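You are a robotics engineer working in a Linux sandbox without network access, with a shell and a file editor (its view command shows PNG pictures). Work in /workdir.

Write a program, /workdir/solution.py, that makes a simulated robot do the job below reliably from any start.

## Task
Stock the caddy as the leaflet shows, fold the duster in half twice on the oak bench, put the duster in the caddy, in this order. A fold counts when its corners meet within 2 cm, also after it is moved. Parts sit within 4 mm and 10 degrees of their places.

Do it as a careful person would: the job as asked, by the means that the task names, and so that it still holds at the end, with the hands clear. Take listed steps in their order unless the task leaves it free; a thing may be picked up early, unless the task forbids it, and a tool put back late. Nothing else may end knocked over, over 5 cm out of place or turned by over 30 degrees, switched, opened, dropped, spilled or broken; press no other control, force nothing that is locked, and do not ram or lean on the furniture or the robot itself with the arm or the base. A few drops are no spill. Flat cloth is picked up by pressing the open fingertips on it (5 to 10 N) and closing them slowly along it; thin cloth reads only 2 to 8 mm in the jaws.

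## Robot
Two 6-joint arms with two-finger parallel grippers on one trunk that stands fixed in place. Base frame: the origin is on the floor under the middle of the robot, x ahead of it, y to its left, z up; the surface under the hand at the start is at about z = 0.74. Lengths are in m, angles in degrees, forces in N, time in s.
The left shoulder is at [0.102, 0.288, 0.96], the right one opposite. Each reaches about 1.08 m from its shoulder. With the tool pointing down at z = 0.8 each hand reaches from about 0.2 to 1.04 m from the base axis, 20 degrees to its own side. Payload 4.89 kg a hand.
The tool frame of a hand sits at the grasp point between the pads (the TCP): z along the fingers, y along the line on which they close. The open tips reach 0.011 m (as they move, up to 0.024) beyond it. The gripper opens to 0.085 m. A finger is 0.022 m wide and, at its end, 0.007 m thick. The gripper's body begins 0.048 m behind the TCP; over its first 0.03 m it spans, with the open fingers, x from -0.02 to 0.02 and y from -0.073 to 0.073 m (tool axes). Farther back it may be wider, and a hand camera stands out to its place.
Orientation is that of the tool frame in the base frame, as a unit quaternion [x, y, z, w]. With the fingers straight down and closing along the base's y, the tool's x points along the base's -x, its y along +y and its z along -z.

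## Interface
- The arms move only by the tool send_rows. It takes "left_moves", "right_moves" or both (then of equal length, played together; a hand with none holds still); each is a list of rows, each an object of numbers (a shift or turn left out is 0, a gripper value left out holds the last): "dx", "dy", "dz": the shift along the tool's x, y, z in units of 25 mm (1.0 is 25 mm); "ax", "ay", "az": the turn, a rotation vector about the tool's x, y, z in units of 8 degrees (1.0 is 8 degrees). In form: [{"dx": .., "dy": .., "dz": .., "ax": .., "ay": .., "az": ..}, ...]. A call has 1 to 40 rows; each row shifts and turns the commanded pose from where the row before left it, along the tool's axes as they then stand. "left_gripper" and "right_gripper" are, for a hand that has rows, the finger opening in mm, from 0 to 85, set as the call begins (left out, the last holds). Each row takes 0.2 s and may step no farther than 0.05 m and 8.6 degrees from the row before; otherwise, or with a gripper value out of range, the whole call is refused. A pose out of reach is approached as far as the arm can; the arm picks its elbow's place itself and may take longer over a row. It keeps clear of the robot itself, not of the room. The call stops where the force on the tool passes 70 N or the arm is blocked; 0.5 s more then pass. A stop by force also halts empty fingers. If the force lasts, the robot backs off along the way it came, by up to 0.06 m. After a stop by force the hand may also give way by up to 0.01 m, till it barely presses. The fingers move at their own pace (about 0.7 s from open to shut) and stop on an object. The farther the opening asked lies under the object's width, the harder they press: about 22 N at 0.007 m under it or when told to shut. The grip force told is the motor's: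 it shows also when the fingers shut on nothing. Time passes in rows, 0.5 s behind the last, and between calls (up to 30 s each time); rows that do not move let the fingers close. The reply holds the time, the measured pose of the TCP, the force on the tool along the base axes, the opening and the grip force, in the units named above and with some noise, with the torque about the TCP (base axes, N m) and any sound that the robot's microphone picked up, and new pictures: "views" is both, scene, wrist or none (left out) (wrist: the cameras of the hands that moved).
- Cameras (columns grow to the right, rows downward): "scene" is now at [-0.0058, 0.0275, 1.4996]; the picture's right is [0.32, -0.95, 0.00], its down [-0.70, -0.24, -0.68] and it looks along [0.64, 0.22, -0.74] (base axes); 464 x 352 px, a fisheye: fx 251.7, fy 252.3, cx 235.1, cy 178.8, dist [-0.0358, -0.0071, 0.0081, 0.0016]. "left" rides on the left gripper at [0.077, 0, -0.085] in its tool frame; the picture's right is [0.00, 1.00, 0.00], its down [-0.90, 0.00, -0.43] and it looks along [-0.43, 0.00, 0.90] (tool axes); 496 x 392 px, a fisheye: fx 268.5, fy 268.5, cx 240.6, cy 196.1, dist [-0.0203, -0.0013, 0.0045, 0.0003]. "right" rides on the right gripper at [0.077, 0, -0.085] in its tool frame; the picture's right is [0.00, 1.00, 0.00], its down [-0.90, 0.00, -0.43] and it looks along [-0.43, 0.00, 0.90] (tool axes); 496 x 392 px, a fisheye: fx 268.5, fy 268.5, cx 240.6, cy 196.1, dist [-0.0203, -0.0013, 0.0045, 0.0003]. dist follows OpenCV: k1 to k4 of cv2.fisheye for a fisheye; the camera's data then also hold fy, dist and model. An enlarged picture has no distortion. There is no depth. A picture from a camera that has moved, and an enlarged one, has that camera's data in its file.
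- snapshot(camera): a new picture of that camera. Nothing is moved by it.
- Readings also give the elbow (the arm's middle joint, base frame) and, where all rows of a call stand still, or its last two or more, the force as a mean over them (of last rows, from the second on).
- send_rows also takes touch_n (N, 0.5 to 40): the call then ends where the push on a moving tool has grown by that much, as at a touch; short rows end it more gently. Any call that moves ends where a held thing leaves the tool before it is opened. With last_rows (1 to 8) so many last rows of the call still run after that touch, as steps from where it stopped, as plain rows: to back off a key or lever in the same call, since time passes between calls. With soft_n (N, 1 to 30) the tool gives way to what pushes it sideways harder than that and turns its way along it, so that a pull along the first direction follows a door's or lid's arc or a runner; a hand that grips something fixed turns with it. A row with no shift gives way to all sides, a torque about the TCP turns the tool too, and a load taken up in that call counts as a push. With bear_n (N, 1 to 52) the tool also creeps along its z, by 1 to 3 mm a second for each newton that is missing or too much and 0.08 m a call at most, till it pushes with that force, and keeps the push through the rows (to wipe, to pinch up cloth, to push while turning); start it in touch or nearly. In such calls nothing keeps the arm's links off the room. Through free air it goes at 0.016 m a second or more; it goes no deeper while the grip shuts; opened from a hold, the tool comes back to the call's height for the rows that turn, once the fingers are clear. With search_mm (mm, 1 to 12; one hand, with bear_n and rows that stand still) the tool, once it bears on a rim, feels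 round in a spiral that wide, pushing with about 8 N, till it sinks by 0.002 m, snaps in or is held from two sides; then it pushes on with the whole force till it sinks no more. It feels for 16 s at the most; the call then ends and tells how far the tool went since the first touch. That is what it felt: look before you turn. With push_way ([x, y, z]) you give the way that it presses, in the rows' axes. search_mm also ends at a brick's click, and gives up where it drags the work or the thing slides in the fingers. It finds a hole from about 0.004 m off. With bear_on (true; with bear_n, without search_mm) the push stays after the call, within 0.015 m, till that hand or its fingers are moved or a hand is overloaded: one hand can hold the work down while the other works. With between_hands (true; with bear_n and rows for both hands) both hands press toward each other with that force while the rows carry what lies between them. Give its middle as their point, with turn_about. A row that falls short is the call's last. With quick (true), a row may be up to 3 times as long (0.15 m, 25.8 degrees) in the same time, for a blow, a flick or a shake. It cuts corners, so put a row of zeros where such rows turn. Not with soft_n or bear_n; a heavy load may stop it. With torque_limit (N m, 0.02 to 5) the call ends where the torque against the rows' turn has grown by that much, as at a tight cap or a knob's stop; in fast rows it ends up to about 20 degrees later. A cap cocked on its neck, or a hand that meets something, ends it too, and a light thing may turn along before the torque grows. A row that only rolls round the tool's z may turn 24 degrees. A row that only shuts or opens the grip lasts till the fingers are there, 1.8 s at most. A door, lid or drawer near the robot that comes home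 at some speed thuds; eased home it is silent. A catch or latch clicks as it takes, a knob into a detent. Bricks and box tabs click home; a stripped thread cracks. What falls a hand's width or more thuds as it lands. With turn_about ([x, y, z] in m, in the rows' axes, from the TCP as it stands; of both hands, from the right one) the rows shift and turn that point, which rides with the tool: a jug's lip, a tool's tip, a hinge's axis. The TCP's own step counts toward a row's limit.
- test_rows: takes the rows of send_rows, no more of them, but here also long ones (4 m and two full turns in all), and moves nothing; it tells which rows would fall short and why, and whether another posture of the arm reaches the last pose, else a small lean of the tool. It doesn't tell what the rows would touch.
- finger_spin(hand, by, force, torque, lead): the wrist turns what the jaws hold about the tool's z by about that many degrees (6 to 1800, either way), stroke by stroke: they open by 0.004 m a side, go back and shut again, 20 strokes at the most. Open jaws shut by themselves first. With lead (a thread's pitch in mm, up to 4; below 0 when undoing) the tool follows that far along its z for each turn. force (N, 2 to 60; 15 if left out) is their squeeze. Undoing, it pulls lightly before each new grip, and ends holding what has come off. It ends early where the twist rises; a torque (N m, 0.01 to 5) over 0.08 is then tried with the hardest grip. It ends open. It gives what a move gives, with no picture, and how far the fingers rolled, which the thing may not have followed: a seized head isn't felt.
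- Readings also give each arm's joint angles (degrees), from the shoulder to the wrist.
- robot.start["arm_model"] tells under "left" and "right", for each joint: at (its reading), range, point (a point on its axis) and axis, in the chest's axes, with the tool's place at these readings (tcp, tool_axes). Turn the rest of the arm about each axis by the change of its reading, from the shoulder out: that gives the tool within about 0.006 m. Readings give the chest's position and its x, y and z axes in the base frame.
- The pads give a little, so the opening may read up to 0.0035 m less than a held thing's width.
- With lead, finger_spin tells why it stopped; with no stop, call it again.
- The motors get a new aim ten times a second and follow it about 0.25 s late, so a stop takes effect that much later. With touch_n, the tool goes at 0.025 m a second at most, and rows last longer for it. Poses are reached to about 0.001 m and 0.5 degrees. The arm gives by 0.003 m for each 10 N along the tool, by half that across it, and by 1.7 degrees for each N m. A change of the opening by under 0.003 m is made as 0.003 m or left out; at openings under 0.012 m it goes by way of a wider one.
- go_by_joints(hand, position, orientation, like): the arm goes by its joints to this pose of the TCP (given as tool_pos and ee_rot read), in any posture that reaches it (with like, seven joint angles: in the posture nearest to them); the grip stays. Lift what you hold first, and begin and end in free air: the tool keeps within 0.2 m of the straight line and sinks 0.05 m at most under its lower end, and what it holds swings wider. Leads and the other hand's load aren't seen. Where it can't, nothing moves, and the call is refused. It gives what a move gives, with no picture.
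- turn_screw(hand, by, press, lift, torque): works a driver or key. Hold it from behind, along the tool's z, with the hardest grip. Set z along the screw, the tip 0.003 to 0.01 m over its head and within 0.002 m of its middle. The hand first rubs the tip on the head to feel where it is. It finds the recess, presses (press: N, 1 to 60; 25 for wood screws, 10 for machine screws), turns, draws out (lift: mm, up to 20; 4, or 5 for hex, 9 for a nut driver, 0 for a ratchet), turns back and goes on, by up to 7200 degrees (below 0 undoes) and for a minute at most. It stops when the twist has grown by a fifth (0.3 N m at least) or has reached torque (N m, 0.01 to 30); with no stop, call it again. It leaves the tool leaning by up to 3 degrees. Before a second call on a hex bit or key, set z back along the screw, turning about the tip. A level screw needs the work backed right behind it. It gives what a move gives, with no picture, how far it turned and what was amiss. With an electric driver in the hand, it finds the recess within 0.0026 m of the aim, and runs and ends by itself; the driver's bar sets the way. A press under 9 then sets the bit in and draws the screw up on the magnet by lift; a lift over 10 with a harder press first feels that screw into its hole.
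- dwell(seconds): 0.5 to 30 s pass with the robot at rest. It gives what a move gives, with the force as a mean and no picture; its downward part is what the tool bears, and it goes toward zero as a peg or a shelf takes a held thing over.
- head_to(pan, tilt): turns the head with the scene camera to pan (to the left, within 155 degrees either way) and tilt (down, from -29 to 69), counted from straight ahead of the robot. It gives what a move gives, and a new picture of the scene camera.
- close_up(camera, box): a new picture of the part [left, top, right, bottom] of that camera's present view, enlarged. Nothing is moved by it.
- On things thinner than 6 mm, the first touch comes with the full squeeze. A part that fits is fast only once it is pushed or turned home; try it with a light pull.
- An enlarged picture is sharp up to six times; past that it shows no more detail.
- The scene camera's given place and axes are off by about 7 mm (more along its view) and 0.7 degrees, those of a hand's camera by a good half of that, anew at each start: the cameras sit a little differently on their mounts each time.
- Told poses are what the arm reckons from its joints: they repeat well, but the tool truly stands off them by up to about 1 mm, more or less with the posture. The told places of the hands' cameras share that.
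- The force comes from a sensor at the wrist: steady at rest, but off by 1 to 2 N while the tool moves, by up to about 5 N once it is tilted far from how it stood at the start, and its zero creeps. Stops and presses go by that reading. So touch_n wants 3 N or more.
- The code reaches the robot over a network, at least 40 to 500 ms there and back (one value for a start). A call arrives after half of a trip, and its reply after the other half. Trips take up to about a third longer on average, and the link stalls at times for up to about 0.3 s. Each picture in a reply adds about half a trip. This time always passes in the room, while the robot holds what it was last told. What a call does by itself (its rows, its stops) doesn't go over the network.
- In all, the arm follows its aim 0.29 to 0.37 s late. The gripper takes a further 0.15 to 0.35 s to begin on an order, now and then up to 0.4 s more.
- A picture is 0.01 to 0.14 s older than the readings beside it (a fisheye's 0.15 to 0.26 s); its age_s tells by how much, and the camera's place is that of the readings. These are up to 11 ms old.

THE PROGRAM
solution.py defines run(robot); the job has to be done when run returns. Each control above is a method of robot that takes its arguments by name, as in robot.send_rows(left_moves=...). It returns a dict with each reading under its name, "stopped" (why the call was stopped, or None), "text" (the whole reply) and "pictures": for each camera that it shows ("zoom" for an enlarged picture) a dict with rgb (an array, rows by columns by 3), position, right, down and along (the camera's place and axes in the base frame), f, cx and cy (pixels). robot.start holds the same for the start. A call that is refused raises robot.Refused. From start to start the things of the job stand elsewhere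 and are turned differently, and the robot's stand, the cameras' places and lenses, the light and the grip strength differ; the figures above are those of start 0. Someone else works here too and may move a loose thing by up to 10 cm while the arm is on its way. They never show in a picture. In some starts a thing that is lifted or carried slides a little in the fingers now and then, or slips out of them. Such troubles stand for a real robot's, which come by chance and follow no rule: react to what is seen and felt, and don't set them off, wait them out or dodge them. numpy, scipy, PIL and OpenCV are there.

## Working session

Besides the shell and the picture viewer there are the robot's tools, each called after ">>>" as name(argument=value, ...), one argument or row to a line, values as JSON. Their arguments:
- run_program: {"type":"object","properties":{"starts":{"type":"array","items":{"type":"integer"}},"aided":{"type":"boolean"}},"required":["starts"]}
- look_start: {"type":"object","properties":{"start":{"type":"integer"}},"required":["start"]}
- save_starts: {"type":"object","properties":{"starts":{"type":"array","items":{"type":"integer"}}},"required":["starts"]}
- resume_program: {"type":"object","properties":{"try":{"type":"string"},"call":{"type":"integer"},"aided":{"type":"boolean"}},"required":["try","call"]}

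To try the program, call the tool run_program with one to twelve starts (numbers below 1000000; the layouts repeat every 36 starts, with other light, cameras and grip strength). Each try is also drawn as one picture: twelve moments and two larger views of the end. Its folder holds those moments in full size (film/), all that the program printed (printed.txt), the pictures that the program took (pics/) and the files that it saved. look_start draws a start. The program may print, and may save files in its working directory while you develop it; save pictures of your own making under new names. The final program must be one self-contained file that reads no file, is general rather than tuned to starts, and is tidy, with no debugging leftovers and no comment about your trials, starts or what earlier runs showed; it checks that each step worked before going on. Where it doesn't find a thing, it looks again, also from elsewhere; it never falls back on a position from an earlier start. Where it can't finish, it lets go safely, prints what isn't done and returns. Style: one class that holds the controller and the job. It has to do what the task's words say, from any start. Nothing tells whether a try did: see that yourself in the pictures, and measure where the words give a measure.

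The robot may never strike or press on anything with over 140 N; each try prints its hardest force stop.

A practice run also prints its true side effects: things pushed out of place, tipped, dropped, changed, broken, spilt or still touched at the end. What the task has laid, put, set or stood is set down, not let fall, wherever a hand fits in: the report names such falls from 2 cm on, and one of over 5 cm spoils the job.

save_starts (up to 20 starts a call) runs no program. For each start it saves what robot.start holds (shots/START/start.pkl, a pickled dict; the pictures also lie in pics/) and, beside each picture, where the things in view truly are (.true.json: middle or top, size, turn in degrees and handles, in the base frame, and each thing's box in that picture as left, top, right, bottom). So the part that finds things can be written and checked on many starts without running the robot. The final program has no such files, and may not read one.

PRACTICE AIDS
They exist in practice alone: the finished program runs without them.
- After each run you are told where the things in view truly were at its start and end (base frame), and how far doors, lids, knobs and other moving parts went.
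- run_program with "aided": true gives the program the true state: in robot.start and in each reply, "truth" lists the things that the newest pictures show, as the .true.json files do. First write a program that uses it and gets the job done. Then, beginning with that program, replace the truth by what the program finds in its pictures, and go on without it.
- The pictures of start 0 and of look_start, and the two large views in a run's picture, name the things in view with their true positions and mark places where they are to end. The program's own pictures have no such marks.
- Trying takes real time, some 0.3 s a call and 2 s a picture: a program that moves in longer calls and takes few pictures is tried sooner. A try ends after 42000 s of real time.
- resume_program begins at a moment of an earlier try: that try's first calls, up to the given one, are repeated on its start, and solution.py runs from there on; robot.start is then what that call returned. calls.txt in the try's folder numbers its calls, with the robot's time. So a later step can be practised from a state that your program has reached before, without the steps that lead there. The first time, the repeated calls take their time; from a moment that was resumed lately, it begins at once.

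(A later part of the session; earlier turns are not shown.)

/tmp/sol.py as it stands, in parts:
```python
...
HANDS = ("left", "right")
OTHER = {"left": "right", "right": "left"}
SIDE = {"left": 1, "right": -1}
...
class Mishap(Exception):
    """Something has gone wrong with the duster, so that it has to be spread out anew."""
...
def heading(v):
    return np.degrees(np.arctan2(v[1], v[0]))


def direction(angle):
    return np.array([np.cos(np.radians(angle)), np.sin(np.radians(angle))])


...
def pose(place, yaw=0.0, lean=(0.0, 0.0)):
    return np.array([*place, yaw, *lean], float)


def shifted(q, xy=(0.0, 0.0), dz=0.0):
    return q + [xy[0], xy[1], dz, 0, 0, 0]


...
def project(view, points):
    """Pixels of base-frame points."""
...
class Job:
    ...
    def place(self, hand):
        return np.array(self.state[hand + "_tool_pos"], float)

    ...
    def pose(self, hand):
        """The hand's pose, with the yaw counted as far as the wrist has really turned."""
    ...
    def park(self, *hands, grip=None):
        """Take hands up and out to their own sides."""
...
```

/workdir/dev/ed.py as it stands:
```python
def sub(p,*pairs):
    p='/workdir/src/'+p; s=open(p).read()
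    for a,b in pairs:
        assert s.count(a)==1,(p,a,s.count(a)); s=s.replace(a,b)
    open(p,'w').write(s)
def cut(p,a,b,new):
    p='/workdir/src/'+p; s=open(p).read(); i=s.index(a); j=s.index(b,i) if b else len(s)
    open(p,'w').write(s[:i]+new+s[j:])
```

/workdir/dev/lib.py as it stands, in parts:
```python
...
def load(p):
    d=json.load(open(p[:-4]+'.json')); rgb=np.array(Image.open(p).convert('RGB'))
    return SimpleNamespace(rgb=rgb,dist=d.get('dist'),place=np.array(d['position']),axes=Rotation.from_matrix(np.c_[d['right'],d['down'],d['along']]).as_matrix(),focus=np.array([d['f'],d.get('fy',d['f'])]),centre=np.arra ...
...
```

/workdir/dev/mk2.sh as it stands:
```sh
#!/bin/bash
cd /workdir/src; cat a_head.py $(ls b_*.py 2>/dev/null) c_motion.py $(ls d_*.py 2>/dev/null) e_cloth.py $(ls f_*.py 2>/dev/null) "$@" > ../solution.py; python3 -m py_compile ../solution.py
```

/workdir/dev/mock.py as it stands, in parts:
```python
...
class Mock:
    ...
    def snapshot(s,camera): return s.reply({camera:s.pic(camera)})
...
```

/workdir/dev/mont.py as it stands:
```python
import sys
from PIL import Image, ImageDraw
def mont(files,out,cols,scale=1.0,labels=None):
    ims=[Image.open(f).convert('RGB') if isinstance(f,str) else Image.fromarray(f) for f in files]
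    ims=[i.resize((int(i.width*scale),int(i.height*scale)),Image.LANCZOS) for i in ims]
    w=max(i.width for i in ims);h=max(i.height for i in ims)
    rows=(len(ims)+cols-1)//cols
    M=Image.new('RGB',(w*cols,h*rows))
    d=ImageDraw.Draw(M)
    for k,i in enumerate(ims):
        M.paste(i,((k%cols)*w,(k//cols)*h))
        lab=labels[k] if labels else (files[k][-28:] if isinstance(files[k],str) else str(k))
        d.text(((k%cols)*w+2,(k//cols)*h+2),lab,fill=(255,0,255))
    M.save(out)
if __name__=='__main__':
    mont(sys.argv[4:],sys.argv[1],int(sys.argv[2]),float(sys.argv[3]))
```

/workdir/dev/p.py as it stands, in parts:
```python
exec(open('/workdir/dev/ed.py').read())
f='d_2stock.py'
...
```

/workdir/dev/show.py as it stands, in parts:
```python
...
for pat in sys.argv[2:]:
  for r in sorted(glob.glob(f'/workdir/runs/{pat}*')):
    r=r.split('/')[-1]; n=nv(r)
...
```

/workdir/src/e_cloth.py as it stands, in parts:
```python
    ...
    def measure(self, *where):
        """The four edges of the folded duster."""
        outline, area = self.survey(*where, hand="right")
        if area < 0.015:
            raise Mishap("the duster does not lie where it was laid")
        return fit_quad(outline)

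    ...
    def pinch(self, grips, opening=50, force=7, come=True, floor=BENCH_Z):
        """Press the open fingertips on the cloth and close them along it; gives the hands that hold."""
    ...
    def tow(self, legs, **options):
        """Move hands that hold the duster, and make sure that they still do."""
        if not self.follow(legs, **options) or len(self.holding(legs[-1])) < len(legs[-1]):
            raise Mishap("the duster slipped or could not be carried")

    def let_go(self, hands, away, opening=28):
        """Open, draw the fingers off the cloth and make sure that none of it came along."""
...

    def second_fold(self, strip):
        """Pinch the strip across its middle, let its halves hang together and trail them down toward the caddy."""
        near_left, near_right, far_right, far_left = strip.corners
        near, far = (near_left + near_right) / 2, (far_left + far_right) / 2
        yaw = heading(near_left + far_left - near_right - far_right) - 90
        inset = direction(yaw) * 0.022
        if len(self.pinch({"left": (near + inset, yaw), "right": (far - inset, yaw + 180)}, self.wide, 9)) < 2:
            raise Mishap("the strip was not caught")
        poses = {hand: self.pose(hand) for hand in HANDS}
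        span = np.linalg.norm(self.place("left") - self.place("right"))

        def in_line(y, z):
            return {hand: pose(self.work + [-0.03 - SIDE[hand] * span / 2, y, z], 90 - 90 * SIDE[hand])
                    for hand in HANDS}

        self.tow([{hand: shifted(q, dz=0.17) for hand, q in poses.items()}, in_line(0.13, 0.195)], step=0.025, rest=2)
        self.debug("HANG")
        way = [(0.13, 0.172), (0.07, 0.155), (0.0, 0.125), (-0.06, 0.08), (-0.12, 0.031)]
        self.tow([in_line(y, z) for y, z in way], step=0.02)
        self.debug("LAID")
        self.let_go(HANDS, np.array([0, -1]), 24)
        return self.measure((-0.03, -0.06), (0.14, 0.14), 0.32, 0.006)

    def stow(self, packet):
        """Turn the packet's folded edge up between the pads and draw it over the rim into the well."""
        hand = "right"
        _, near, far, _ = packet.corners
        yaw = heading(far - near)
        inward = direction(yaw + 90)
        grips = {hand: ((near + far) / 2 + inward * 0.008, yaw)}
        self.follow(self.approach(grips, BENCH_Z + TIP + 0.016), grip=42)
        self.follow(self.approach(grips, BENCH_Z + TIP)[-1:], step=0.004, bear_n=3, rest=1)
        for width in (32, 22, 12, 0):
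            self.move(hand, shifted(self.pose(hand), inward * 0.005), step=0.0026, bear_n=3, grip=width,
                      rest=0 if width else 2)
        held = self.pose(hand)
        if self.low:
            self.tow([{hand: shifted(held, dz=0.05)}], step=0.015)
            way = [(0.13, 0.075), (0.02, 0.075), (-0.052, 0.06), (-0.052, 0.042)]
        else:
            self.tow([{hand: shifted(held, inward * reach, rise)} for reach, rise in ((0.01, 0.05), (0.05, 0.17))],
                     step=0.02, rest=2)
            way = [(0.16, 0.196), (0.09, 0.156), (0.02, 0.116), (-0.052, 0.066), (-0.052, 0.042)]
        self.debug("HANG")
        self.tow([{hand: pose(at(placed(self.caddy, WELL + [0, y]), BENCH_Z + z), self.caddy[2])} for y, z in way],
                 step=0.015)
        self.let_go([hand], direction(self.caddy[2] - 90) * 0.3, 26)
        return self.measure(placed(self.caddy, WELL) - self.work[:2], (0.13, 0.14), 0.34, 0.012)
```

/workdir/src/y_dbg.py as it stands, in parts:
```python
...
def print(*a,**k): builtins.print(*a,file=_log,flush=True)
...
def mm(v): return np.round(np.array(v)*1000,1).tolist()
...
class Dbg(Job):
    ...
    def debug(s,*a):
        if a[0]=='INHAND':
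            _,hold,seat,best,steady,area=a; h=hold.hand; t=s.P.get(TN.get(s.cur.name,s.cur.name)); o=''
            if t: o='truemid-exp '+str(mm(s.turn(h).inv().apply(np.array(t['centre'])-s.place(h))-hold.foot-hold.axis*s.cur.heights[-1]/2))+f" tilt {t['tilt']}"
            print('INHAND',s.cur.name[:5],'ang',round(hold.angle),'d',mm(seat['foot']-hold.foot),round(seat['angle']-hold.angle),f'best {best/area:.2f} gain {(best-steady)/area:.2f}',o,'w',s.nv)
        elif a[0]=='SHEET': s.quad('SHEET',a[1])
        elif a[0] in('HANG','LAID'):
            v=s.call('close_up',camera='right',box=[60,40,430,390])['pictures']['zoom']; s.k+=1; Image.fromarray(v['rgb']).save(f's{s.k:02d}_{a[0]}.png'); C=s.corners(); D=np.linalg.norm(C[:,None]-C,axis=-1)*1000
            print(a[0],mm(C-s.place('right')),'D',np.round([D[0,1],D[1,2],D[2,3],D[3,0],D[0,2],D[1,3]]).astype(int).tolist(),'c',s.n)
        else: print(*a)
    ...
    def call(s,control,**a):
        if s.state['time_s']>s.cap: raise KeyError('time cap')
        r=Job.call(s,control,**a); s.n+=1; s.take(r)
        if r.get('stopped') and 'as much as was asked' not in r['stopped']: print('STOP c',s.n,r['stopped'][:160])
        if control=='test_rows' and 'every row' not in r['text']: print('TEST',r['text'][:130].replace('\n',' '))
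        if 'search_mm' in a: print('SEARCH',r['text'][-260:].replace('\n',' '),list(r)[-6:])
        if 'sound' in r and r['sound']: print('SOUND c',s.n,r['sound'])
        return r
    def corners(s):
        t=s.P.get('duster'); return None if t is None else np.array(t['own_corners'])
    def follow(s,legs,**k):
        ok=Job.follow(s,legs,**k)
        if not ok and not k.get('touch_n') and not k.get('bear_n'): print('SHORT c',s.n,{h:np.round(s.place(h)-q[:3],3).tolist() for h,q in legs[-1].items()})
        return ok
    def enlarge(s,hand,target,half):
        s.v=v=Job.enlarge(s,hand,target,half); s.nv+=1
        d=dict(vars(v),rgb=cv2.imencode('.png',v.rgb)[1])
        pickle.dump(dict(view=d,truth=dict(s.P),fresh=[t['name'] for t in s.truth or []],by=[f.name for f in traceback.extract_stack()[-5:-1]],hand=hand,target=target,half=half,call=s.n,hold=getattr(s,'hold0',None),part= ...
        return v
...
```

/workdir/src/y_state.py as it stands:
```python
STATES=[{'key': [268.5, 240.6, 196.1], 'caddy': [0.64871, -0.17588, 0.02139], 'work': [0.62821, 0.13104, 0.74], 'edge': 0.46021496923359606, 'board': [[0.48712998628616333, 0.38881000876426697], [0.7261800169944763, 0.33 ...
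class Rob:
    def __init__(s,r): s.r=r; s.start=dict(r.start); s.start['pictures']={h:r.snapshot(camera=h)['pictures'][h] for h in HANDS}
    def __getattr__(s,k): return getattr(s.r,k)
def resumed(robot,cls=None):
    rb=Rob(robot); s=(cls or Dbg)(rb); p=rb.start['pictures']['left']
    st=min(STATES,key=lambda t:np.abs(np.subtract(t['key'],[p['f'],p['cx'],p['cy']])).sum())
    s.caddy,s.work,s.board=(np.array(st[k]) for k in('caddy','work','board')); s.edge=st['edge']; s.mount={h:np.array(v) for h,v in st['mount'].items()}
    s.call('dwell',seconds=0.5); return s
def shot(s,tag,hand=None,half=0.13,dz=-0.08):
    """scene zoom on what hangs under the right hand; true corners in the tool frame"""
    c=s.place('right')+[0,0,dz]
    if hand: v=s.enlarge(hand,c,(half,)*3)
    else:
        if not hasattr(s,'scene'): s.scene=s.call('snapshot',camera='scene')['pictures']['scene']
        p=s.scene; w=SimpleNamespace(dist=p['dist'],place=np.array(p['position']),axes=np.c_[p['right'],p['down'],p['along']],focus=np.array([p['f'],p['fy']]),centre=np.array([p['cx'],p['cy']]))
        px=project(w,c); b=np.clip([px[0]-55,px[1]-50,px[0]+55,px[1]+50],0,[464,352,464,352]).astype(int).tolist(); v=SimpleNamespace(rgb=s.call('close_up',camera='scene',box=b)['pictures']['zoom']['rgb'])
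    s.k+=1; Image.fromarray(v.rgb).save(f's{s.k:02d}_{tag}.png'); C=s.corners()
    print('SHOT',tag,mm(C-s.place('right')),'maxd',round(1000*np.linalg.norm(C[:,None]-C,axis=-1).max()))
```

View /workdir/runs/030_start184/film.png

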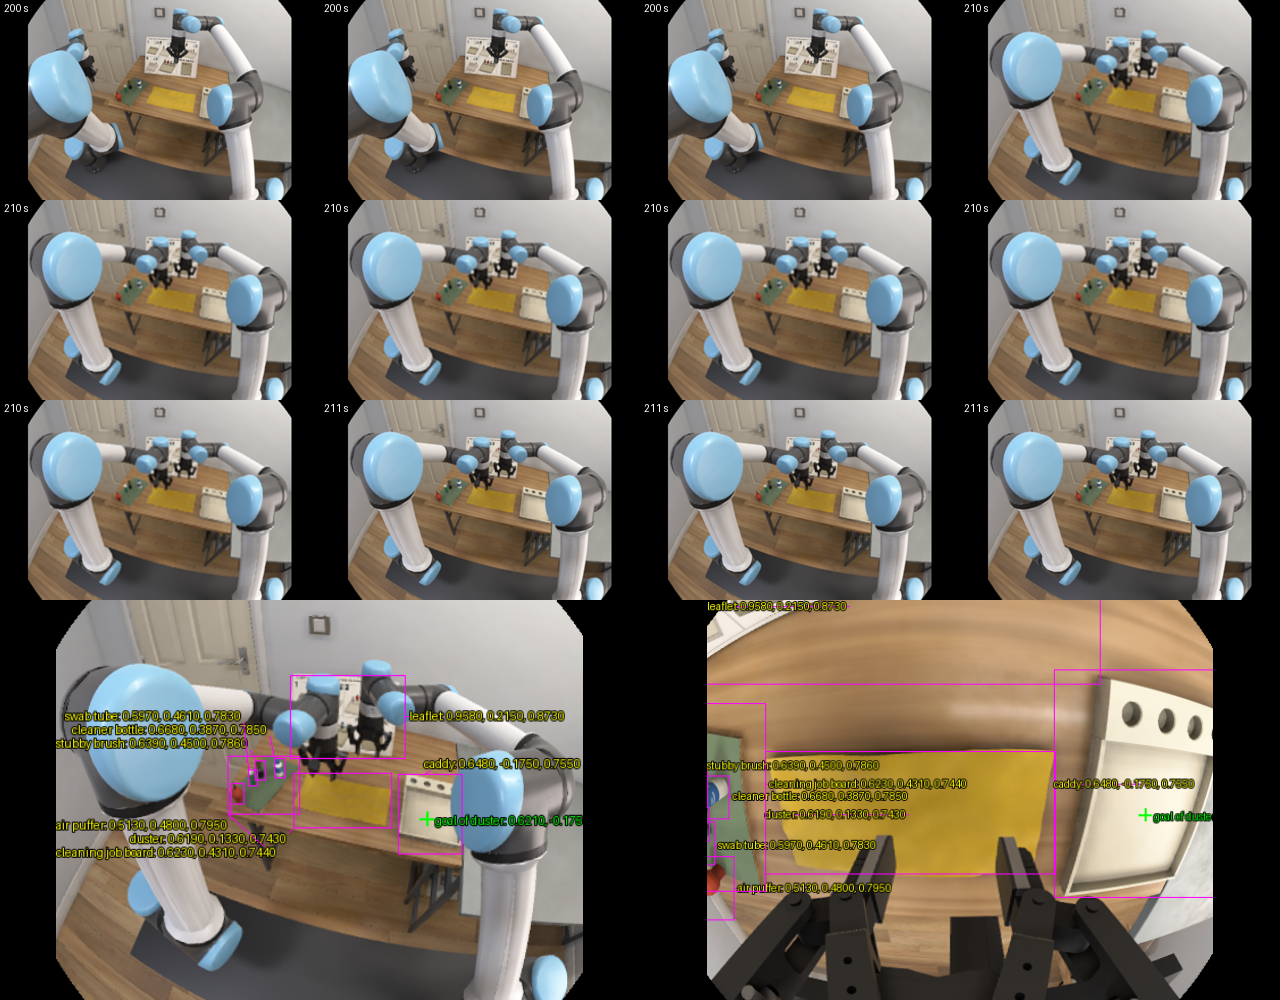

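```bash
cd /workdir
cat > dev/mkres.py <<'E'
import sys,glob,json,pickle,numpy as np
T=[]
for pat in sys.argv[1:]:
  for r in sorted(glob.glob(f'/workdir/runs/{pat}*')):
    W=[pickle.load(open(f,'rb')) for f in sorted(glob.glob(r+'/w*.pkl'))]; d=W[-1]
    R=lambda a:np.round(a,5).tolist()
    T.append(dict(name=r.split('/')[-1],keys=[R(w['pose'][:3]) for w in W if w['hand']=='right' and w['work'] is not None],caddy=R(d['caddy']),work=R(d['work']),edge=float(d['edge']),board=R(d['board']),mount={h:R(v) for h,v in d['mount'].items()}))
open('/workdir/src/y_state.py','w').write('STATES='+repr(T)+'''
class Rob:
    def __init__(s,r): s.r=r; s.start=dict(r.start); s.start['pictures']={h:r.snapshot(camera=h)['pictures'][h] for h in HANDS}
    def __getattr__(s,k): return getattr(s.r,k)
def resumed(robot,cls=None):
    rb=Rob(robot); s=(cls or Dbg)(rb); s.call('dwell',seconds=0.5)
    st=min(STATES,key=lambda t:np.abs(np.subtract(t['keys'],s.place('right'))).sum(1).min()); print('STATE',st['name']); s.name=st['name']
    s.caddy,s.work,s.board=(np.array(st[k]) for k in('caddy','work','board')); s.edge=st['edge']; s.mount={h:np.array(v) for h,v in st['mount'].items()}
    return s
def shot(s,tag,hand=None,half=0.13,dz=-0.08):
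    """scene zoom on what hangs under the right hand; true corners in the tool frame"""
    c=s.place('right')+[0,0,dz]
    if hand: v=s.enlarge(hand,c,(half,)*3)
    else:
        if not hasattr(s,'scene'): s.scene=s.call('snapshot',camera='scene')['pictures']['scene']
        p=s.scene; w=SimpleNamespace(dist=p['dist'],place=np.array(p['position']),axes=np.c_[p['right'],p['down'],p['along']],focus=np.array([p['f'],p['fy']]),centre=np.array([p['cx'],p['cy']]))
        px=project(w,c); b=np.clip([px[0]-55,px[1]-50,px[0]+55,px[1]+50],0,[464,352,464,352]).astype(int).tolist(); v=SimpleNamespace(rgb=s.call('close_up',camera='scene',box=b)['pictures']['zoom']['rgb'])
    s.k+=1; Image.fromarray(v.rgb).save(f's{s.k:02d}_{tag}.png'); C=s.corners()
    print('SHOT',tag,np.round(1000*(C-s.place('right'))).astype(int).tolist(),'maxd',round(1000*np.linalg.norm(C[:,None]-C,axis=-1).max()))
''')
E
python dev/mkres.py 028_
python - <<'E'
exec(open('/workdir/dev/ed.py').read())
cut('e_cloth.py','    def second_fold','    def stow','''    def second_fold(self, strip):
        """Pinch the strip in its middle, let its halves hang together and trail them down toward the caddy."""
        hand = "right"
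        near_left, near_right, far_right, far_left = strip.corners
        yaw = heading(near_left + far_left - near_right - far_right) - 90
        if not self.pinch({hand: (strip.corners.mean(0), yaw)}, self.wide, 9):
            raise Mishap("the strip was not caught")
        held = self.pose(hand)
        self.tow([{hand: shifted(held, dz=0.165)}], step=0.015, rest=2)
        self.debug("HANG")
        self.tow([{hand: shifted(held, direction(yaw + 90) * 0.15, 0.165)}], step=0.015, rest=2)
        self.debug("HANG")
        way = [(0.15, 0.145), (0.08, 0.128), (0.01, 0.1), (-0.05, 0.055), (-0.11, 0.005)]
        self.tow([{hand: shifted(held, direction(yaw + 90) * y, z - 0.012)} for y, z in way], step=0.015)
        self.debug("LAID")
        self.let_go([hand], direction(yaw - 90), 24)
        return self.measure((-0.01, -0.05), (0.14, 0.14), 0.32, 0.006)

''')
sub('y_dbg.py',("""            v=s.call('close_up',camera='right',box=[60,40,430,390])['pictures']['zoom']; s.k+=1; Image.fromarray(v['rgb']).save(f's{s.k:02d}_{a[0]}.png'); C=s.corners(); D=np.linalg.norm(C[:,None]-C,axis=-1)*1000
            print(a[0],mm(C-s.place('right')),""","""            v=s.call('close_up',camera='right',box=[60,40,430,390])['pictures']['zoom']; s.k+=1; Image.fromarray(v['rgb']).save(f's{s.k:02d}_{a[0]}.png'); C=s.corners(); D=np.linalg.norm(C[:,None]-C,axis=-1)*1000
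            print(a[0],np.round(1000*(C-s.place('right'))).astype(int).tolist(),"""))
E
cat > src/z5.py <<'E'
def run(robot):
    s=resumed(robot); s.low=True
    try:
        strip=s.measure((-0.01, 0), (0.15, 0.21), 0.38, 0.003)
        s.stow(s.second_fold(strip))
    except Exception: print(traceback.format_exc())
E
bash dev/mk2.sh y_dbg.py y_state.py z5.py
```

```text
(no output)
```

>>> resume_program(
  try="028_start184",
  call=86,
  aided=true,
)

```text
start 184: the program ran to its end; ended at 266 s after 35 calls; force stops 0; side effects: none; picture: runs/031_start184/film.png
truly, at the start (base frame, m): stubby brush middle [0.639, 0.45, 0.786], turned -144.0 degrees; air puffer middle [0.513, 0.48, 0.795], turned -8.0 degrees; cleaner bottle middle [0.668, 0.387, 0.785], turned 97.0 degrees; swab tube middle [0.597, 0.461, 0.783], turned 119.0 degrees; duster middle [0.718, 0.129, 0.762], its own corners [[0.663, 0.102, 0.741], [0.637, 0.184, 0.741], [0.799, 0.139, 0.741], [0.748, 0.027, 0.741]], 22% lying open; caddy top [0.621, -0.175, 0.746], turned -90.0 degrees; cleaning job board middle [0.623, 0.431, 0.744], turned -103.0 degrees; caddy middle [0.648, -0.175, 0.755], turned -90.0 degrees
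truly, at the end (base frame, m): stubby brush middle [0.639, 0.45, 0.786], turned -144.0 degrees; air puffer middle [0.513, 0.48, 0.795], turned -8.0 degrees; cleaner bottle middle [0.668, 0.387, 0.785], turned 97.0 degrees; swab tube middle [0.597, 0.461, 0.783], turned 119.0 degrees; duster middle [0.625, -0.174, 0.75], its own corners [[0.568, -0.089, 0.747], [0.555, -0.104, 0.747], [0.532, -0.111, 0.747], [0.557, -0.089, 0.747]], 28% lying open; oak bench top [0.778, 0.13, 0.74], turned -90.0 degrees; caddy top [0.621, -0.175, 0.746], turned -90.0 degrees; caddy middle [0.648, -0.175, 0.755], turned -90.0 degrees; cleaning job board middle [0.623, 0.431, 0.744], turned -103.0 degrees
```

>>> resume_program(
  try="028_start202",
  call=86,
  aided=true,
)

```text
start 202: the program ran to its end; ended at 289 s after 35 calls; force stops 0; side effects: none; picture: runs/032_start202/film.png
truly, at the start (base frame, m): stubby brush middle [0.493, 0.339, 0.786], turned 45.0 degrees; air puffer middle [0.668, 0.241, 0.795], turned -75.0 degrees; cleaner bottle middle [0.543, 0.32, 0.785], turned -101.0 degrees; swab tube middle [0.654, 0.387, 0.783], turned -114.0 degrees; duster middle [0.606, -0.007, 0.757], its own corners [[0.545, -0.045, 0.741], [0.492, 0.009, 0.744], [0.672, -0.014, 0.741], [0.618, -0.083, 0.746]], 25% lying open; oak bench top [0.678, -0.02, 0.74], turned -90.0 degrees; caddy top [0.521, -0.325, 0.746], turned -90.0 degrees; caddy middle [0.548, -0.325, 0.755], turned -90.0 degrees; cleaning job board middle [0.548, 0.315, 0.744], turned -90.0 degrees; leaflet middle [0.863, 0.05, 0.873], turned -95.0 degrees
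truly, at the end (base frame, m): stubby brush middle [0.493, 0.339, 0.786], turned 45.0 degrees; air puffer middle [0.668, 0.241, 0.795], turned -75.0 degrees; cleaner bottle middle [0.543, 0.32, 0.785], turned -101.0 degrees; swab tube middle [0.654, 0.387, 0.783], turned -114.0 degrees; duster middle [0.533, -0.302, 0.754], its own corners [[0.476, -0.225, 0.77], [0.457, -0.233, 0.75], [0.444, -0.238, 0.748], [0.499, -0.214, 0.761]], 28% lying open; oak bench top [0.678, -0.02, 0.74], turned -90.0 degrees; caddy top [0.521, -0.325, 0.746], turned -90.0 degrees; caddy middle [0.548, -0.325, 0.755], turned -90.0 degrees; cleaning job board middle [0.548, 0.315, 0.744], turned -90.0 degrees
```

```bash
cd /workdir; ls -ld --time-style=full-iso runs/03[1-9]*; for r in runs/03[12]*; do grep -v "truth:" $r/log.txt | cut -c1-230; done
```

```text
drwxr-xr-x 4 agent agent 4096 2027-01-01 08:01:53.546196038 +0000 runs/031_start184
drwxr-xr-x 4 agent agent 4096 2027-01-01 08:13:33.866221634 +0000 runs/032_start202
STATE 028_start184
SURVEY area 0.0502 None t 203 real 5 c 3 w 1
MEASURE run edges [315.8, 158.0, 314.3, 160.4] stray 3.7 gaps [5.1, 3.7, 2.0, 1.5] rel [[-86.2, 161.6], [-86.0, -154.2], [72.0, -157.7], [74.1, 156.5]]
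     TRUE [[-80.2, -155.0, 1.0], [-83.2, -154.0, 2.0], [-83.2, 161.0, 3.0], [-78.2, 161.0, 1.0]] d01,12,23,30,02,13 [3, 315, 5, 316, 316, 315] t 203 real 5 c 3 w 1
PINCH {'right': ([-6.5, 1.6], 0, 2.8, 147)} ['right'] t 218 real 43 c 8 w 1
HANG [[-13, -3, -191], [-26, -12, -177], [-49, 13, -178], [-24, -2, -193]] D [21, 34, 33, 11, 41, 19] c 10
HANG [[-13, -5, -191], [-26, -14, -177], [-49, 10, -178], [-24, -4, -193]] D [21, 33, 32, 11, 41, 19] c 12
LAID [[-25, 155, -30], [-46, 134, -30], [-64, 146, -28], [-36, 160, -30]] D [30, 22, 31, 12, 40, 28] c 14
SURVEY area 0.0271 None t 240 real 122 c 19 w 2
MEASURE second_fold edges [172.2, 161.5, 155.1, 174.9] stray 14.1 gaps [16.3, 3.8, 4.6, 12.7] rel [[-67.5, 53.7], [-90.3, -116.9], [70.0, -136.2], [103.2, 15.3]]
     TRUE [[-32.2, 47.0, 1.0], [-53.2, 26.0, 1.0], [-71.2, 38.0, 3.0], [-44.2, 52.0, 1.0]] d01,12,23,30,02,13 [30, 22, 30, 13, 40, 28] t 240 real 122 c 19 w 2
HANG [[-32, 132, -76], [-51, 111, -76], [-72, 118, -76], [-44, 136, -76]] D [28, 22, 34, 13, 43, 26] c 27
SURVEY area 0.0267 None t 266 real 220 c 33 w 3
MEASURE stow edges [169.1, 153.7, 155.4, 183.9] stray 16.2 gaps [19.4, 5.6, 0.6, 11.2] rel [[-95.7, -223.7], [-80.0, -392.1], [73.4, -383.5], [88.1, -228.8]]
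     TRUE [[-60.2, -220.0, 7.0], [-73.2, -235.0, 7.0], [-96.2, -242.0, 7.0], [-71.2, -220.0, 7.0]] d01,12,23,30,02,13 [20, 24, 33, 11, 42, 15] t 266 real 220 c 33 w 3
STATE 028_start202
SURVEY area 0.0512 None t 220 real 453 c 3 w 1
MEASURE run edges [318.7, 160.0, 317.8, 162.0] stray 3.4 gaps [4.4, 3.3, 2.1, 0.5] rel [[-85.8, 161.0], [-87.5, -157.7], [72.5, -158.1], [76.2, 159.7]]
     TRUE [[-80.6, -160.6, 1.0], [-83.6, -158.6, 2.0], [-81.6, 157.4, 4.0], [-75.6, 155.4, 3.0]] d01,12,23,30,02,13 [4, 316, 6, 316, 318, 314] t 220 real 453 c 3 w 1
PINCH {'right': ([-6.1, 1.2], 0, 2.6, 158)} ['right'] t 236 real 496 c 8 w 1
HANG [[-36, -15, -186], [-52, -37, -170], [-53, 13, -171], [-19, 24, -190]] D [32, 50, 40, 43, 36, 72] c 10
HANG [[-36, -16, -186], [-52, -38, -170], [-53, 11, -171], [-19, 24, -190]] D [32, 49, 41, 44, 35, 73] c 12
LAID [[-8, 149, -29], [-63, 135, -29], [-64, 141, -27], [-17, 142, -29]] D [57, 6, 47, 11, 57, 47] c 14
SURVEY area 0.0261 None t 260 real 583 c 19 w 2
MEASURE second_fold edges [172.5, 157.3, 166.8, 153.2] stray 11.7 gaps [12.9, 5.2, 0.8, 8.7] rel [[-58.9, 53.4], [-95.5, -115.2], [61.4, -125.8], [93.6, 37.9]]
     TRUE [[-12.6, 46.4, 1.0], [-67.6, 34.4, 1.0], [-70.6, 40.4, 3.0], [-21.6, 39.4, 1.0]] d01,12,23,30,02,13 [56, 7, 49, 11, 58, 46] t 260 real 583 c 19 w 2
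HANG [[-2, 147, -76], [-54, 130, -73], [-67, 126, -74], [-11, 140, -76]] D [54, 14, 58, 11, 68, 44] c 27
SURVEY area 0.0271 None t 288 real 671 c 33 w 3
MEASURE stow edges [169.9, 155.5, 173.3, 163.2] stray 15.3 gaps [14.5, 6.4, 2.1, 10.1] rel [[-71.3, -231.1], [-82.9, -400.6], [72.6, -401.2], [91.9, -229.0]]
     TRUE [[-50.6, -237.6, 30.0], [-69.6, -245.6, 10.0], [-82.6, -250.6, 8.0], [-27.6, -226.6, 21.0]] d01,12,23,30,02,13 [29, 14, 61, 27, 41, 47] t 288 real 671 c 33 w 3
```

```bash
cd /workdir && python dev/mont.py /tmp/a.png 4 0.7 runs/031_start184/s0*.png runs/032_start202/s0*.png
```

```text
(no output)
```

View /tmp/a.png

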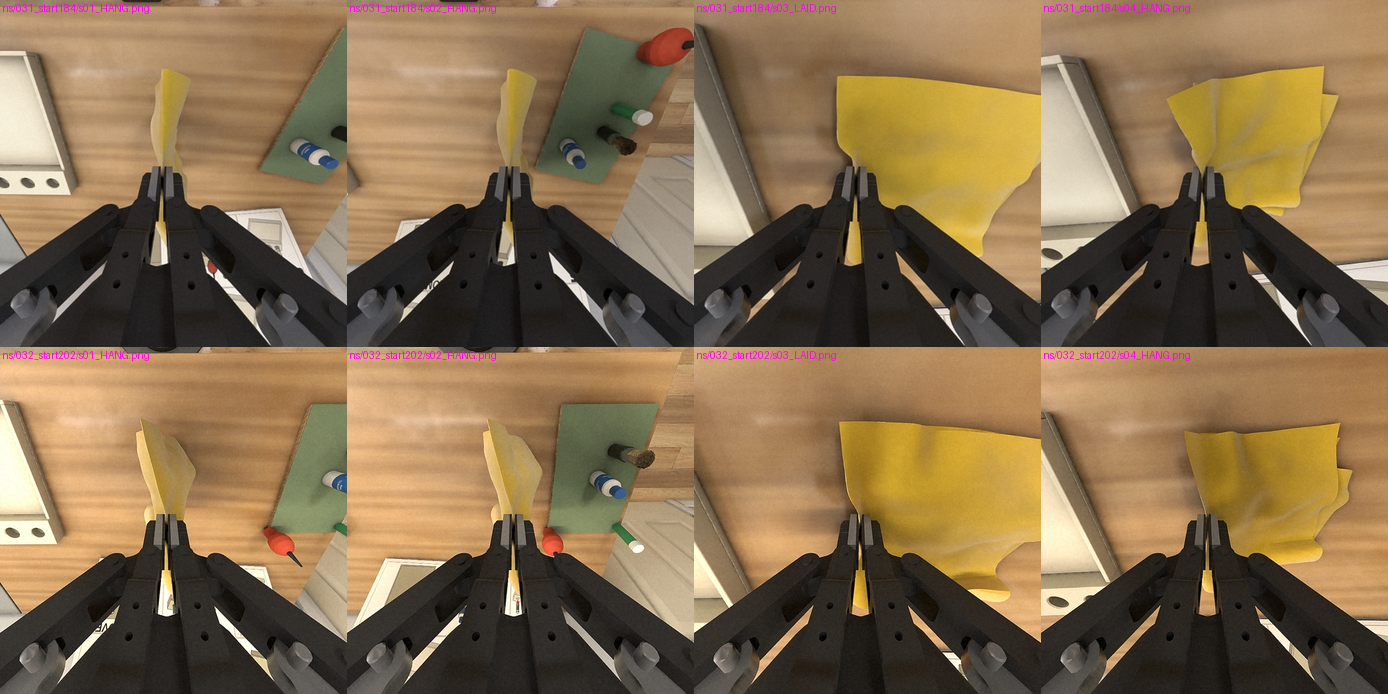

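```bash
cd /workdir
cat > src/z6.py <<'E'
def run(robot):
    s=Dbg(robot); s.cap=900
    try:
        c=[t for t in robot.start['truth'] if t['name']=='caddy' and 'centre' in t][0]['centre']
        s.edge=c[0]+0.13-0.315; s.work=np.array([s.edge+0.168,c[1]+0.32,0.74]); print('work',s.work)
        s.park('left','right',grip=50)
        for far,ln,lf,yf in (('right',20,20,0),('right',20,20,180),('right',15,15,0),('right',25,10,0),('right',10,25,0),('right',35,0,0),('right',10,10,0),('left',20,20,0),('left',15,15,0)):
            near=OTHER[far]; o=[]
            for y in (0.12,0,-0.12):
                def P(d,wide=0):
                    return {far:pose(s.work+[0.06,y+SIDE[far]*wide,0.15],yf,(lf,0)),near:pose(s.work+[0.06-d,y+SIDE[near]*wide,0.15],0,(-ln,0))}
                if not o:
                    s.follow([P(0.26,0.16)])
                ok=s.follow([P(0.26)])
                if not ok: o.append('no'); s.follow([P(0.26,0.16)]); continue
                s.follow([P(0.18)],step=0.02) and s.follow([P(0.09)],step=0.004)
                o.append(round(1000*(s.place(far)[0]-s.place(near)[0])))
                print('J',far,ln,lf,yf,y,o[-1],s.state['stopped'] and s.state['stopped'][-90:],s.state['left_joint angles'],s.state['right_joint angles'])
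                s.follow([P(0.26)])
            s.follow([P(0.26,0.16)])
            print('RES',far,ln,lf,yf,o)
    except Exception: print(traceback.format_exc())
E
bash dev/mk2.sh y_dbg.py z6.py; python - <<'E'
import json
for n in range(36):
    t=json.load(open(f'/workdir/shots/{n}/pics/000_scene.true.json'))['things']
    c=[x for x in t if x['name']=='caddy' and 'centre' in x]; l=[x for x in t if x['name']=='leaflet']
    print(n,c and c[0]['centre'][:2],l and round(l[0]['centre'][0]-c[0]['centre'][0],3),end=' | ')
E
```

```text
0 [0.548, -0.225] 0.298 | 1 [0.598, -0.325] 0.276 | 2 [0.598, -0.275] 0.297 | 3 [0.598, -0.225] 0.293 | 4 [0.648, -0.175] [] | 5 [0.548, -0.275] 0.303 | 6 [0.598, -0.325] [] | 7 [0.648, -0.275] [] | 8 [0.548, -0.175] 0.254 | 9 [0.548, -0.325] 0.296 | 10 [0.598, -0.325] 0.307 | 11 [0.598, -0.325] 0.266 | 12 [0.598, -0.325] [] | 13 [0.548, -0.375] 0.289 | 14 [0.648, -0.225] [] | 15 [0.598, -0.325] 0.287 | 16 [0.598, -0.325] 0.296 | 17 [0.548, -0.275] 0.277 | 18 [0.598, -0.325] 0.276 | 19 [0.548, -0.175] 0.298 | 20 [0.598, -0.325] 0.265 | 21 [0.548, -0.225] 0.287 | 22 [0.548, -0.325] 0.315 | 23 [0.548, -0.275] 0.298 | 24 [0.548, -0.225] 0.288 | 25 [0.548, -0.275] 0.277 | 26 [0.548, -0.275] 0.307 | 27 [0.648, -0.275] [] | 28 [0.648, -0.225] [] | 29 [0.598, -0.325] 0.268 | 30 [0.548, -0.225] 0.304 | 31 [0.548, -0.275] 0.271 | 32 [0.598, -0.175] [] | 33 [0.548, -0.275] 0.258 | 34 [0.648, -0.375] 0.32 | 35 [0.548, -0.275] 0.293 | 
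```

>>> run_program(
  starts=[4,8,13,34],
  aided=true,
)

```text
start 4: the program ran to its end; ended at 288 s after 108 calls; force stops 0; side effects: none; picture: runs/033_start4/film.png
truly, at the start (base frame, m): stubby brush middle [0.639, 0.45, 0.786], turned -144.0 degrees; air puffer middle [0.513, 0.48, 0.795], turned -8.0 degrees; cleaner bottle middle [0.668, 0.387, 0.785], turned 97.0 degrees; swab tube middle [0.597, 0.461, 0.783], turned 119.0 degrees; duster middle [0.718, 0.129, 0.762], its own corners [[0.663, 0.102, 0.741], [0.637, 0.184, 0.741], [0.799, 0.139, 0.741], [0.748, 0.027, 0.741]], 22% lying open; oak bench top [0.778, 0.13, 0.74], turned -90.0 degrees; caddy top [0.621, -0.175, 0.746], turned -90.0 degrees; cleaning job board middle [0.623, 0.431, 0.744], turned -103.0 degrees; caddy middle [0.648, -0.175, 0.755], turned -90.0 degrees
truly, at the end (base frame, m): stubby brush middle [0.639, 0.45, 0.786], turned -144.0 degrees; air puffer middle [0.513, 0.48, 0.795], turned -8.0 degrees; cleaner bottle middle [0.668, 0.387, 0.785], turned 97.0 degrees; swab tube middle [0.597, 0.461, 0.783], turned 119.0 degrees; duster middle [0.718, 0.129, 0.762], its own corners [[0.663, 0.102, 0.741], [0.637, 0.184, 0.741], [0.799, 0.139, 0.741], [0.748, 0.027, 0.741]], 22% lying open; caddy top [0.621, -0.175, 0.746], turned -90.0 degrees; leaflet middle [0.958, 0.215, 0.873], turned -83.0 degrees; caddy middle [0.648, -0.175, 0.755], turned -90.0 degrees; cleaning job board middle [0.623, 0.431, 0.744], turned -103.0 degrees

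start 8: the program ran to its end; ended at 287 s after 108 calls; force stops 0; side effects: none; picture: runs/033_start8/film.png
truly, at the start (base frame, m): stubby brush middle [0.528, 0.537, 0.786], turned 50.0 degrees; air puffer middle [0.572, 0.336, 0.761], turned 5.0 degrees; cleaner bottle middle [0.675, 0.351, 0.754], turned 4.0 degrees; swab tube middle [0.49, 0.469, 0.783], turned 165.0 degrees; duster middle [0.618, 0.153, 0.762], its own corners [[0.561, 0.091, 0.752], [0.531, 0.193, 0.741], [0.643, 0.113, 0.79], [0.689, 0.073, 0.741]], 19% lying open; oak bench top [0.678, 0.13, 0.74], turned -90.0 degrees; caddy top [0.521, -0.175, 0.746], turned -90.0 degrees; cleaning job board middle [0.548, 0.465, 0.744], turned -90.0 degrees; caddy middle [0.548, -0.175, 0.755], turned -90.0 degrees; leaflet middle [0.802, 0.177, 0.873], turned -93.0 degrees
truly, at the end (base frame, m): stubby brush middle [0.528, 0.537, 0.786], turned 50.0 degrees; air puffer middle [0.572, 0.336, 0.761], turned 5.0 degrees; cleaner bottle middle [0.675, 0.351, 0.754], turned 4.0 degrees; swab tube middle [0.49, 0.469, 0.783], turned 165.0 degrees; duster middle [0.618, 0.153, 0.762], its own corners [[0.561, 0.091, 0.752], [0.531, 0.193, 0.741], [0.643, 0.113, 0.79], [0.689, 0.073, 0.741]], 19% lying open; caddy top [0.521, -0.175, 0.746], turned -90.0 degrees; leaflet middle [0.802, 0.177, 0.873], turned -93.0 degrees; caddy middle [0.548, -0.175, 0.755], turned -90.0 degrees; cleaning job board middle [0.548, 0.465, 0.744], turned -90.0 degrees

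start 13: the program ran to its end; ended at 341 s after 128 calls; force stops 0; side effects: none; picture: runs/033_start13/film.png
truly, at the start (base frame, m): stubby brush middle [0.537, 0.244, 0.786], turned -151.0 degrees; air puffer middle [0.497, 0.119, 0.761], turned -23.0 degrees; cleaner bottle middle [0.43, 0.313, 0.785], turned 53.0 degrees; swab tube middle [0.387, 0.247, 0.749], turned -93.0 degrees; duster middle [0.571, -0.045, 0.763], its own corners [[0.525, -0.095, 0.741], [0.488, -0.007, 0.741], [0.573, -0.06, 0.797], [0.589, -0.136, 0.741]], 19% lying open; oak bench top [0.678, -0.07, 0.74], turned -90.0 degrees; caddy top [0.521, -0.375, 0.746], turned -90.0 degrees; caddy middle [0.548, -0.375, 0.755], turned -90.0 degrees; cleaning job board middle [0.548, 0.265, 0.744], turned -90.0 degrees; leaflet middle [0.837, 0.036, 0.873], turned -95.0 degrees
truly, at the end (base frame, m): stubby brush middle [0.537, 0.244, 0.786], turned -151.0 degrees; air puffer middle [0.497, 0.119, 0.761], turned -23.0 degrees; cleaner bottle middle [0.43, 0.313, 0.785], turned 53.0 degrees; swab tube middle [0.387, 0.247, 0.749], turned -93.0 degrees; duster middle [0.571, -0.045, 0.763], its own corners [[0.525, -0.095, 0.741], [0.488, -0.007, 0.741], [0.573, -0.06, 0.797], [0.589, -0.136, 0.741]], 19% lying open; oak bench top [0.678, -0.07, 0.74], turned -90.0 degrees; caddy top [0.521, -0.375, 0.746], turned -90.0 degrees; leaflet middle [0.837, 0.036, 0.873], turned -95.0 degrees; caddy middle [0.548, -0.375, 0.755], turned -90.0 degrees; cleaning job board middle [0.548, 0.265, 0.744], turned -90.0 degrees

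start 34: the program ran to its end; ended at 345 s after 122 calls; force stops 0; side effects: none; picture: runs/033_start34/film.png
truly, at the start (base frame, m): stubby brush middle [0.665, 0.318, 0.786], turned 171.0 degrees; air puffer middle [0.471, 0.326, 0.761], turned -81.0 degrees; cleaner bottle middle [0.748, 0.296, 0.785], turned -105.0 degrees; swab tube middle [0.616, 0.304, 0.783], turned -176.0 degrees; duster middle [0.676, -0.06, 0.76], its own corners [[0.623, -0.116, 0.741], [0.58, -0.017, 0.741], [0.688, -0.099, 0.795], [0.734, -0.141, 0.741]], 20% lying open; oak bench top [0.778, -0.07, 0.74], turned -90.0 degrees; caddy top [0.621, -0.375, 0.746], turned -90.0 degrees; cleaning job board middle [0.648, 0.265, 0.744], turned -90.0 degrees; caddy middle [0.648, -0.375, 0.755], turned -90.0 degrees; leaflet middle [0.968, -0.076, 0.873], turned -93.0 degrees
truly, at the end (base frame, m): stubby brush middle [0.665, 0.318, 0.786], turned 171.0 degrees; air puffer middle [0.471, 0.326, 0.761], turned -81.0 degrees; cleaner bottle middle [0.748, 0.296, 0.785], turned -105.0 degrees; swab tube middle [0.616, 0.304, 0.783], turned -176.0 degrees; duster middle [0.676, -0.06, 0.76], its own corners [[0.623, -0.116, 0.741], [0.58, -0.017, 0.741], [0.688, -0.099, 0.795], [0.734, -0.141, 0.741]], 20% lying open; oak bench top [0.778, -0.07, 0.74], turned -90.0 degrees; caddy top [0.621, -0.375, 0.746], turned -90.0 degrees; leaflet middle [0.968, -0.076, 0.873], turned -93.0 degrees; caddy middle [0.648, -0.375, 0.755], turned -90.0 degrees; cleaning job board middle [0.648, 0.265, 0.744], turned -90.0 degrees
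```

```bash
cd /workdir; for r in runs/033*; do echo $r; grep -E "^(RES|work|Trace)" $r/log.txt; done; grep ^J runs/033_start8/log.txt | cut -c1-120 | head -30
```

```text
runs/033_start13
work [ 0.531 -0.055  0.74 ]
RES right 20 20 0 [89, 89, 90]
RES right 20 20 180 [90, 91, 90]
RES right 15 15 0 [90, 89, 90]
RES right 25 10 0 [91, 91, 90]
RES right 10 25 0 [91, 90, 92]
RES right 35 0 0 [91, 90, 90]
RES right 10 10 0 [98, 102, 111]
RES left 20 20 0 [89, 90, 91]
RES left 15 15 0 [90, 91, 91]
runs/033_start34
work [ 0.631 -0.055  0.74 ]
RES right 20 20 0 [89, 89, 88]
RES right 20 20 180 [90, 89, 90]
RES right 15 15 0 [90, 90, 90]
RES right 25 10 0 [91, 89, 89]
RES right 10 25 0 [91, 90, 'no']
RES right 35 0 0 [92, 90, 90]
RES right 10 10 0 [98, 107, 111]
RES left 20 20 0 [90, 90, 'no']
RES left 15 15 0 [89, 90, 'no']
runs/033_start4
work [0.631 0.145 0.74 ]
RES right 20 20 0 ['no', 'no', 92]
RES right 20 20 180 ['no', 'no', 89]
RES right 15 15 0 ['no', 89, 91]
RES right 25 10 0 ['no', 89, 89]
RES right 10 25 0 ['no', 'no', 91]
RES right 35 0 0 ['no', 90, 90]
RES right 10 10 0 ['no', 96, 97]
RES left 20 20 0 [93, 90, 91]
RES left 15 15 0 [90, 91, 92]
runs/033_start8
work [0.531 0.145 0.74 ]
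RES right 20 20 0 ['no', 'no', 'no']
RES right 20 20 180 ['no', 'no', 'no']
RES right 15 15 0 [90, 91, 90]
RES right 25 10 0 ['no', 90, 90]
RES right 10 25 0 ['no', 91, 89]
RES right 35 0 0 ['no', 90, 90]
RES right 10 10 0 [97, 99, 98]
RES left 20 20 0 ['no', 91, 90]
RES left 15 15 0 [90, 90, 91]
J right 15 15 0 0.12 90 None [2.9, 2.8, 0.0, 134.3, 152.2, 90.4, 3.0] [40.6, 76.5, 0.0, 1.1, 66.3, 80.0, 39.7]
J right 15 15 0 0 91 None [19.3, 10.3, 0.0, 125.0, 149.4, 95.0, 18.8] [34.1, 50.5, 0.0, 52.0, 90.2, 81.4, 33.3]
J right 15 15 0 -0.12 90 None [32.1, 19.1, 0.0, 112.3, 144.1, 98.1, 31.6] [26.5, 39.3, 0.0, 72.0, 97.3, 83.5, 25.4]
J right 25 10 0 0 90 None [21.2, 11.0, 0.0, 130.9, 165.5, 98.9, 19.2] [35.0, 47.8, 0.0, 57.5, 97.4, 84.2, 34.3]
J right 25 10 0 -0.12 90 None [34.5, 19.7, 0.0, 117.4, 158.0, 104.1, 32.2] [27.1, 36.9, 0.0, 76.5, 104.4, 85.3, 26.4]
J right 10 25 0 0 91 None [18.5, 10.6, 0.0, 122.3, 142.7, 93.0, 18.3] [32.6, 56.7, 0.0, 40.3, 75.6, 76.7, 30.2]
J right 10 25 0 -0.12 89 None [30.8, 19.6, 0.0, 109.3, 137.3, 95.0, 30.4] [25.1, 44.2, 0.0, 63.0, 84.2, 79.5, 23.2]
J right 35 0 0 0 90 None [22.9, 14.1, 0.0, 135.8, 183.2, 102.6, 19.1] [36.9, 44.1, 0.0, 65.6, 109.5, 90.2, 37.2]
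J right 35 0 0 -0.12 90 None [36.9, 21.8, 0.0, 121.7, 172.7, 110.0, 31.4] [28.8, 33.3, 0.0, 84.6, 117.8, 89.8, 29.1]
J right 10 10 0 0.12 97 None [3.7, 2.8, 0.0, 133.1, 148.8, 91.2, 3.0] [40.6, 70.6, 0.0, 13.5, 73.9, 81.7, 40.9]
J right 10 10 0 0 99 None [19.2, 9.8, 0.0, 124.3, 146.4, 94.2, 18.5] [34.4, 49.8, 0.0, 53.6, 92.7, 83.0, 34.1]
J right 10 10 0 -0.12 98 None [31.9, 19.0, 0.0, 111.4, 141.5, 96.7, 30.9] [26.4, 38.3, 0.0, 73.9, 100.8, 84.1, 26.0]
J left 20 20 0 0 91 None [12.5, 30.4, 0.0, 86.3, 97.1, 85.6, 11.9] [46.0, 33.4, 0.0, 90.8, 138.4, 104.0, 44.2]
J left 20 20 0 -0.12 90 None [22.2, 37.6, 0.0, 74.4, 93.3, 82.5, 20.7] [37.7, 23.1, 0.0, 108.7, 148.1, 102.3, 35.8]
J left 15 15 0 0.12 90 None [2.1, 23.0, 0.0, 98.0, 105.9, 89.6, 1.8] [51.4, 46.8, 0.0, 64.7, 120.6, 102.0, 50.5]
J left 15 15 0 0 90 None [13.0, 27.9, 0.0, 90.7, 104.1, 86.8, 12.6] [44.9, 33.9, 0.0, 88.2, 132.8, 100.6, 43.8]
J left 15 15 0 -0.12 91 None [22.7, 35.3, 0.0, 78.6, 99.9, 84.0, 22.0] [36.4, 23.2, 0.0, 106.2, 141.5, 98.7, 35.0]
```

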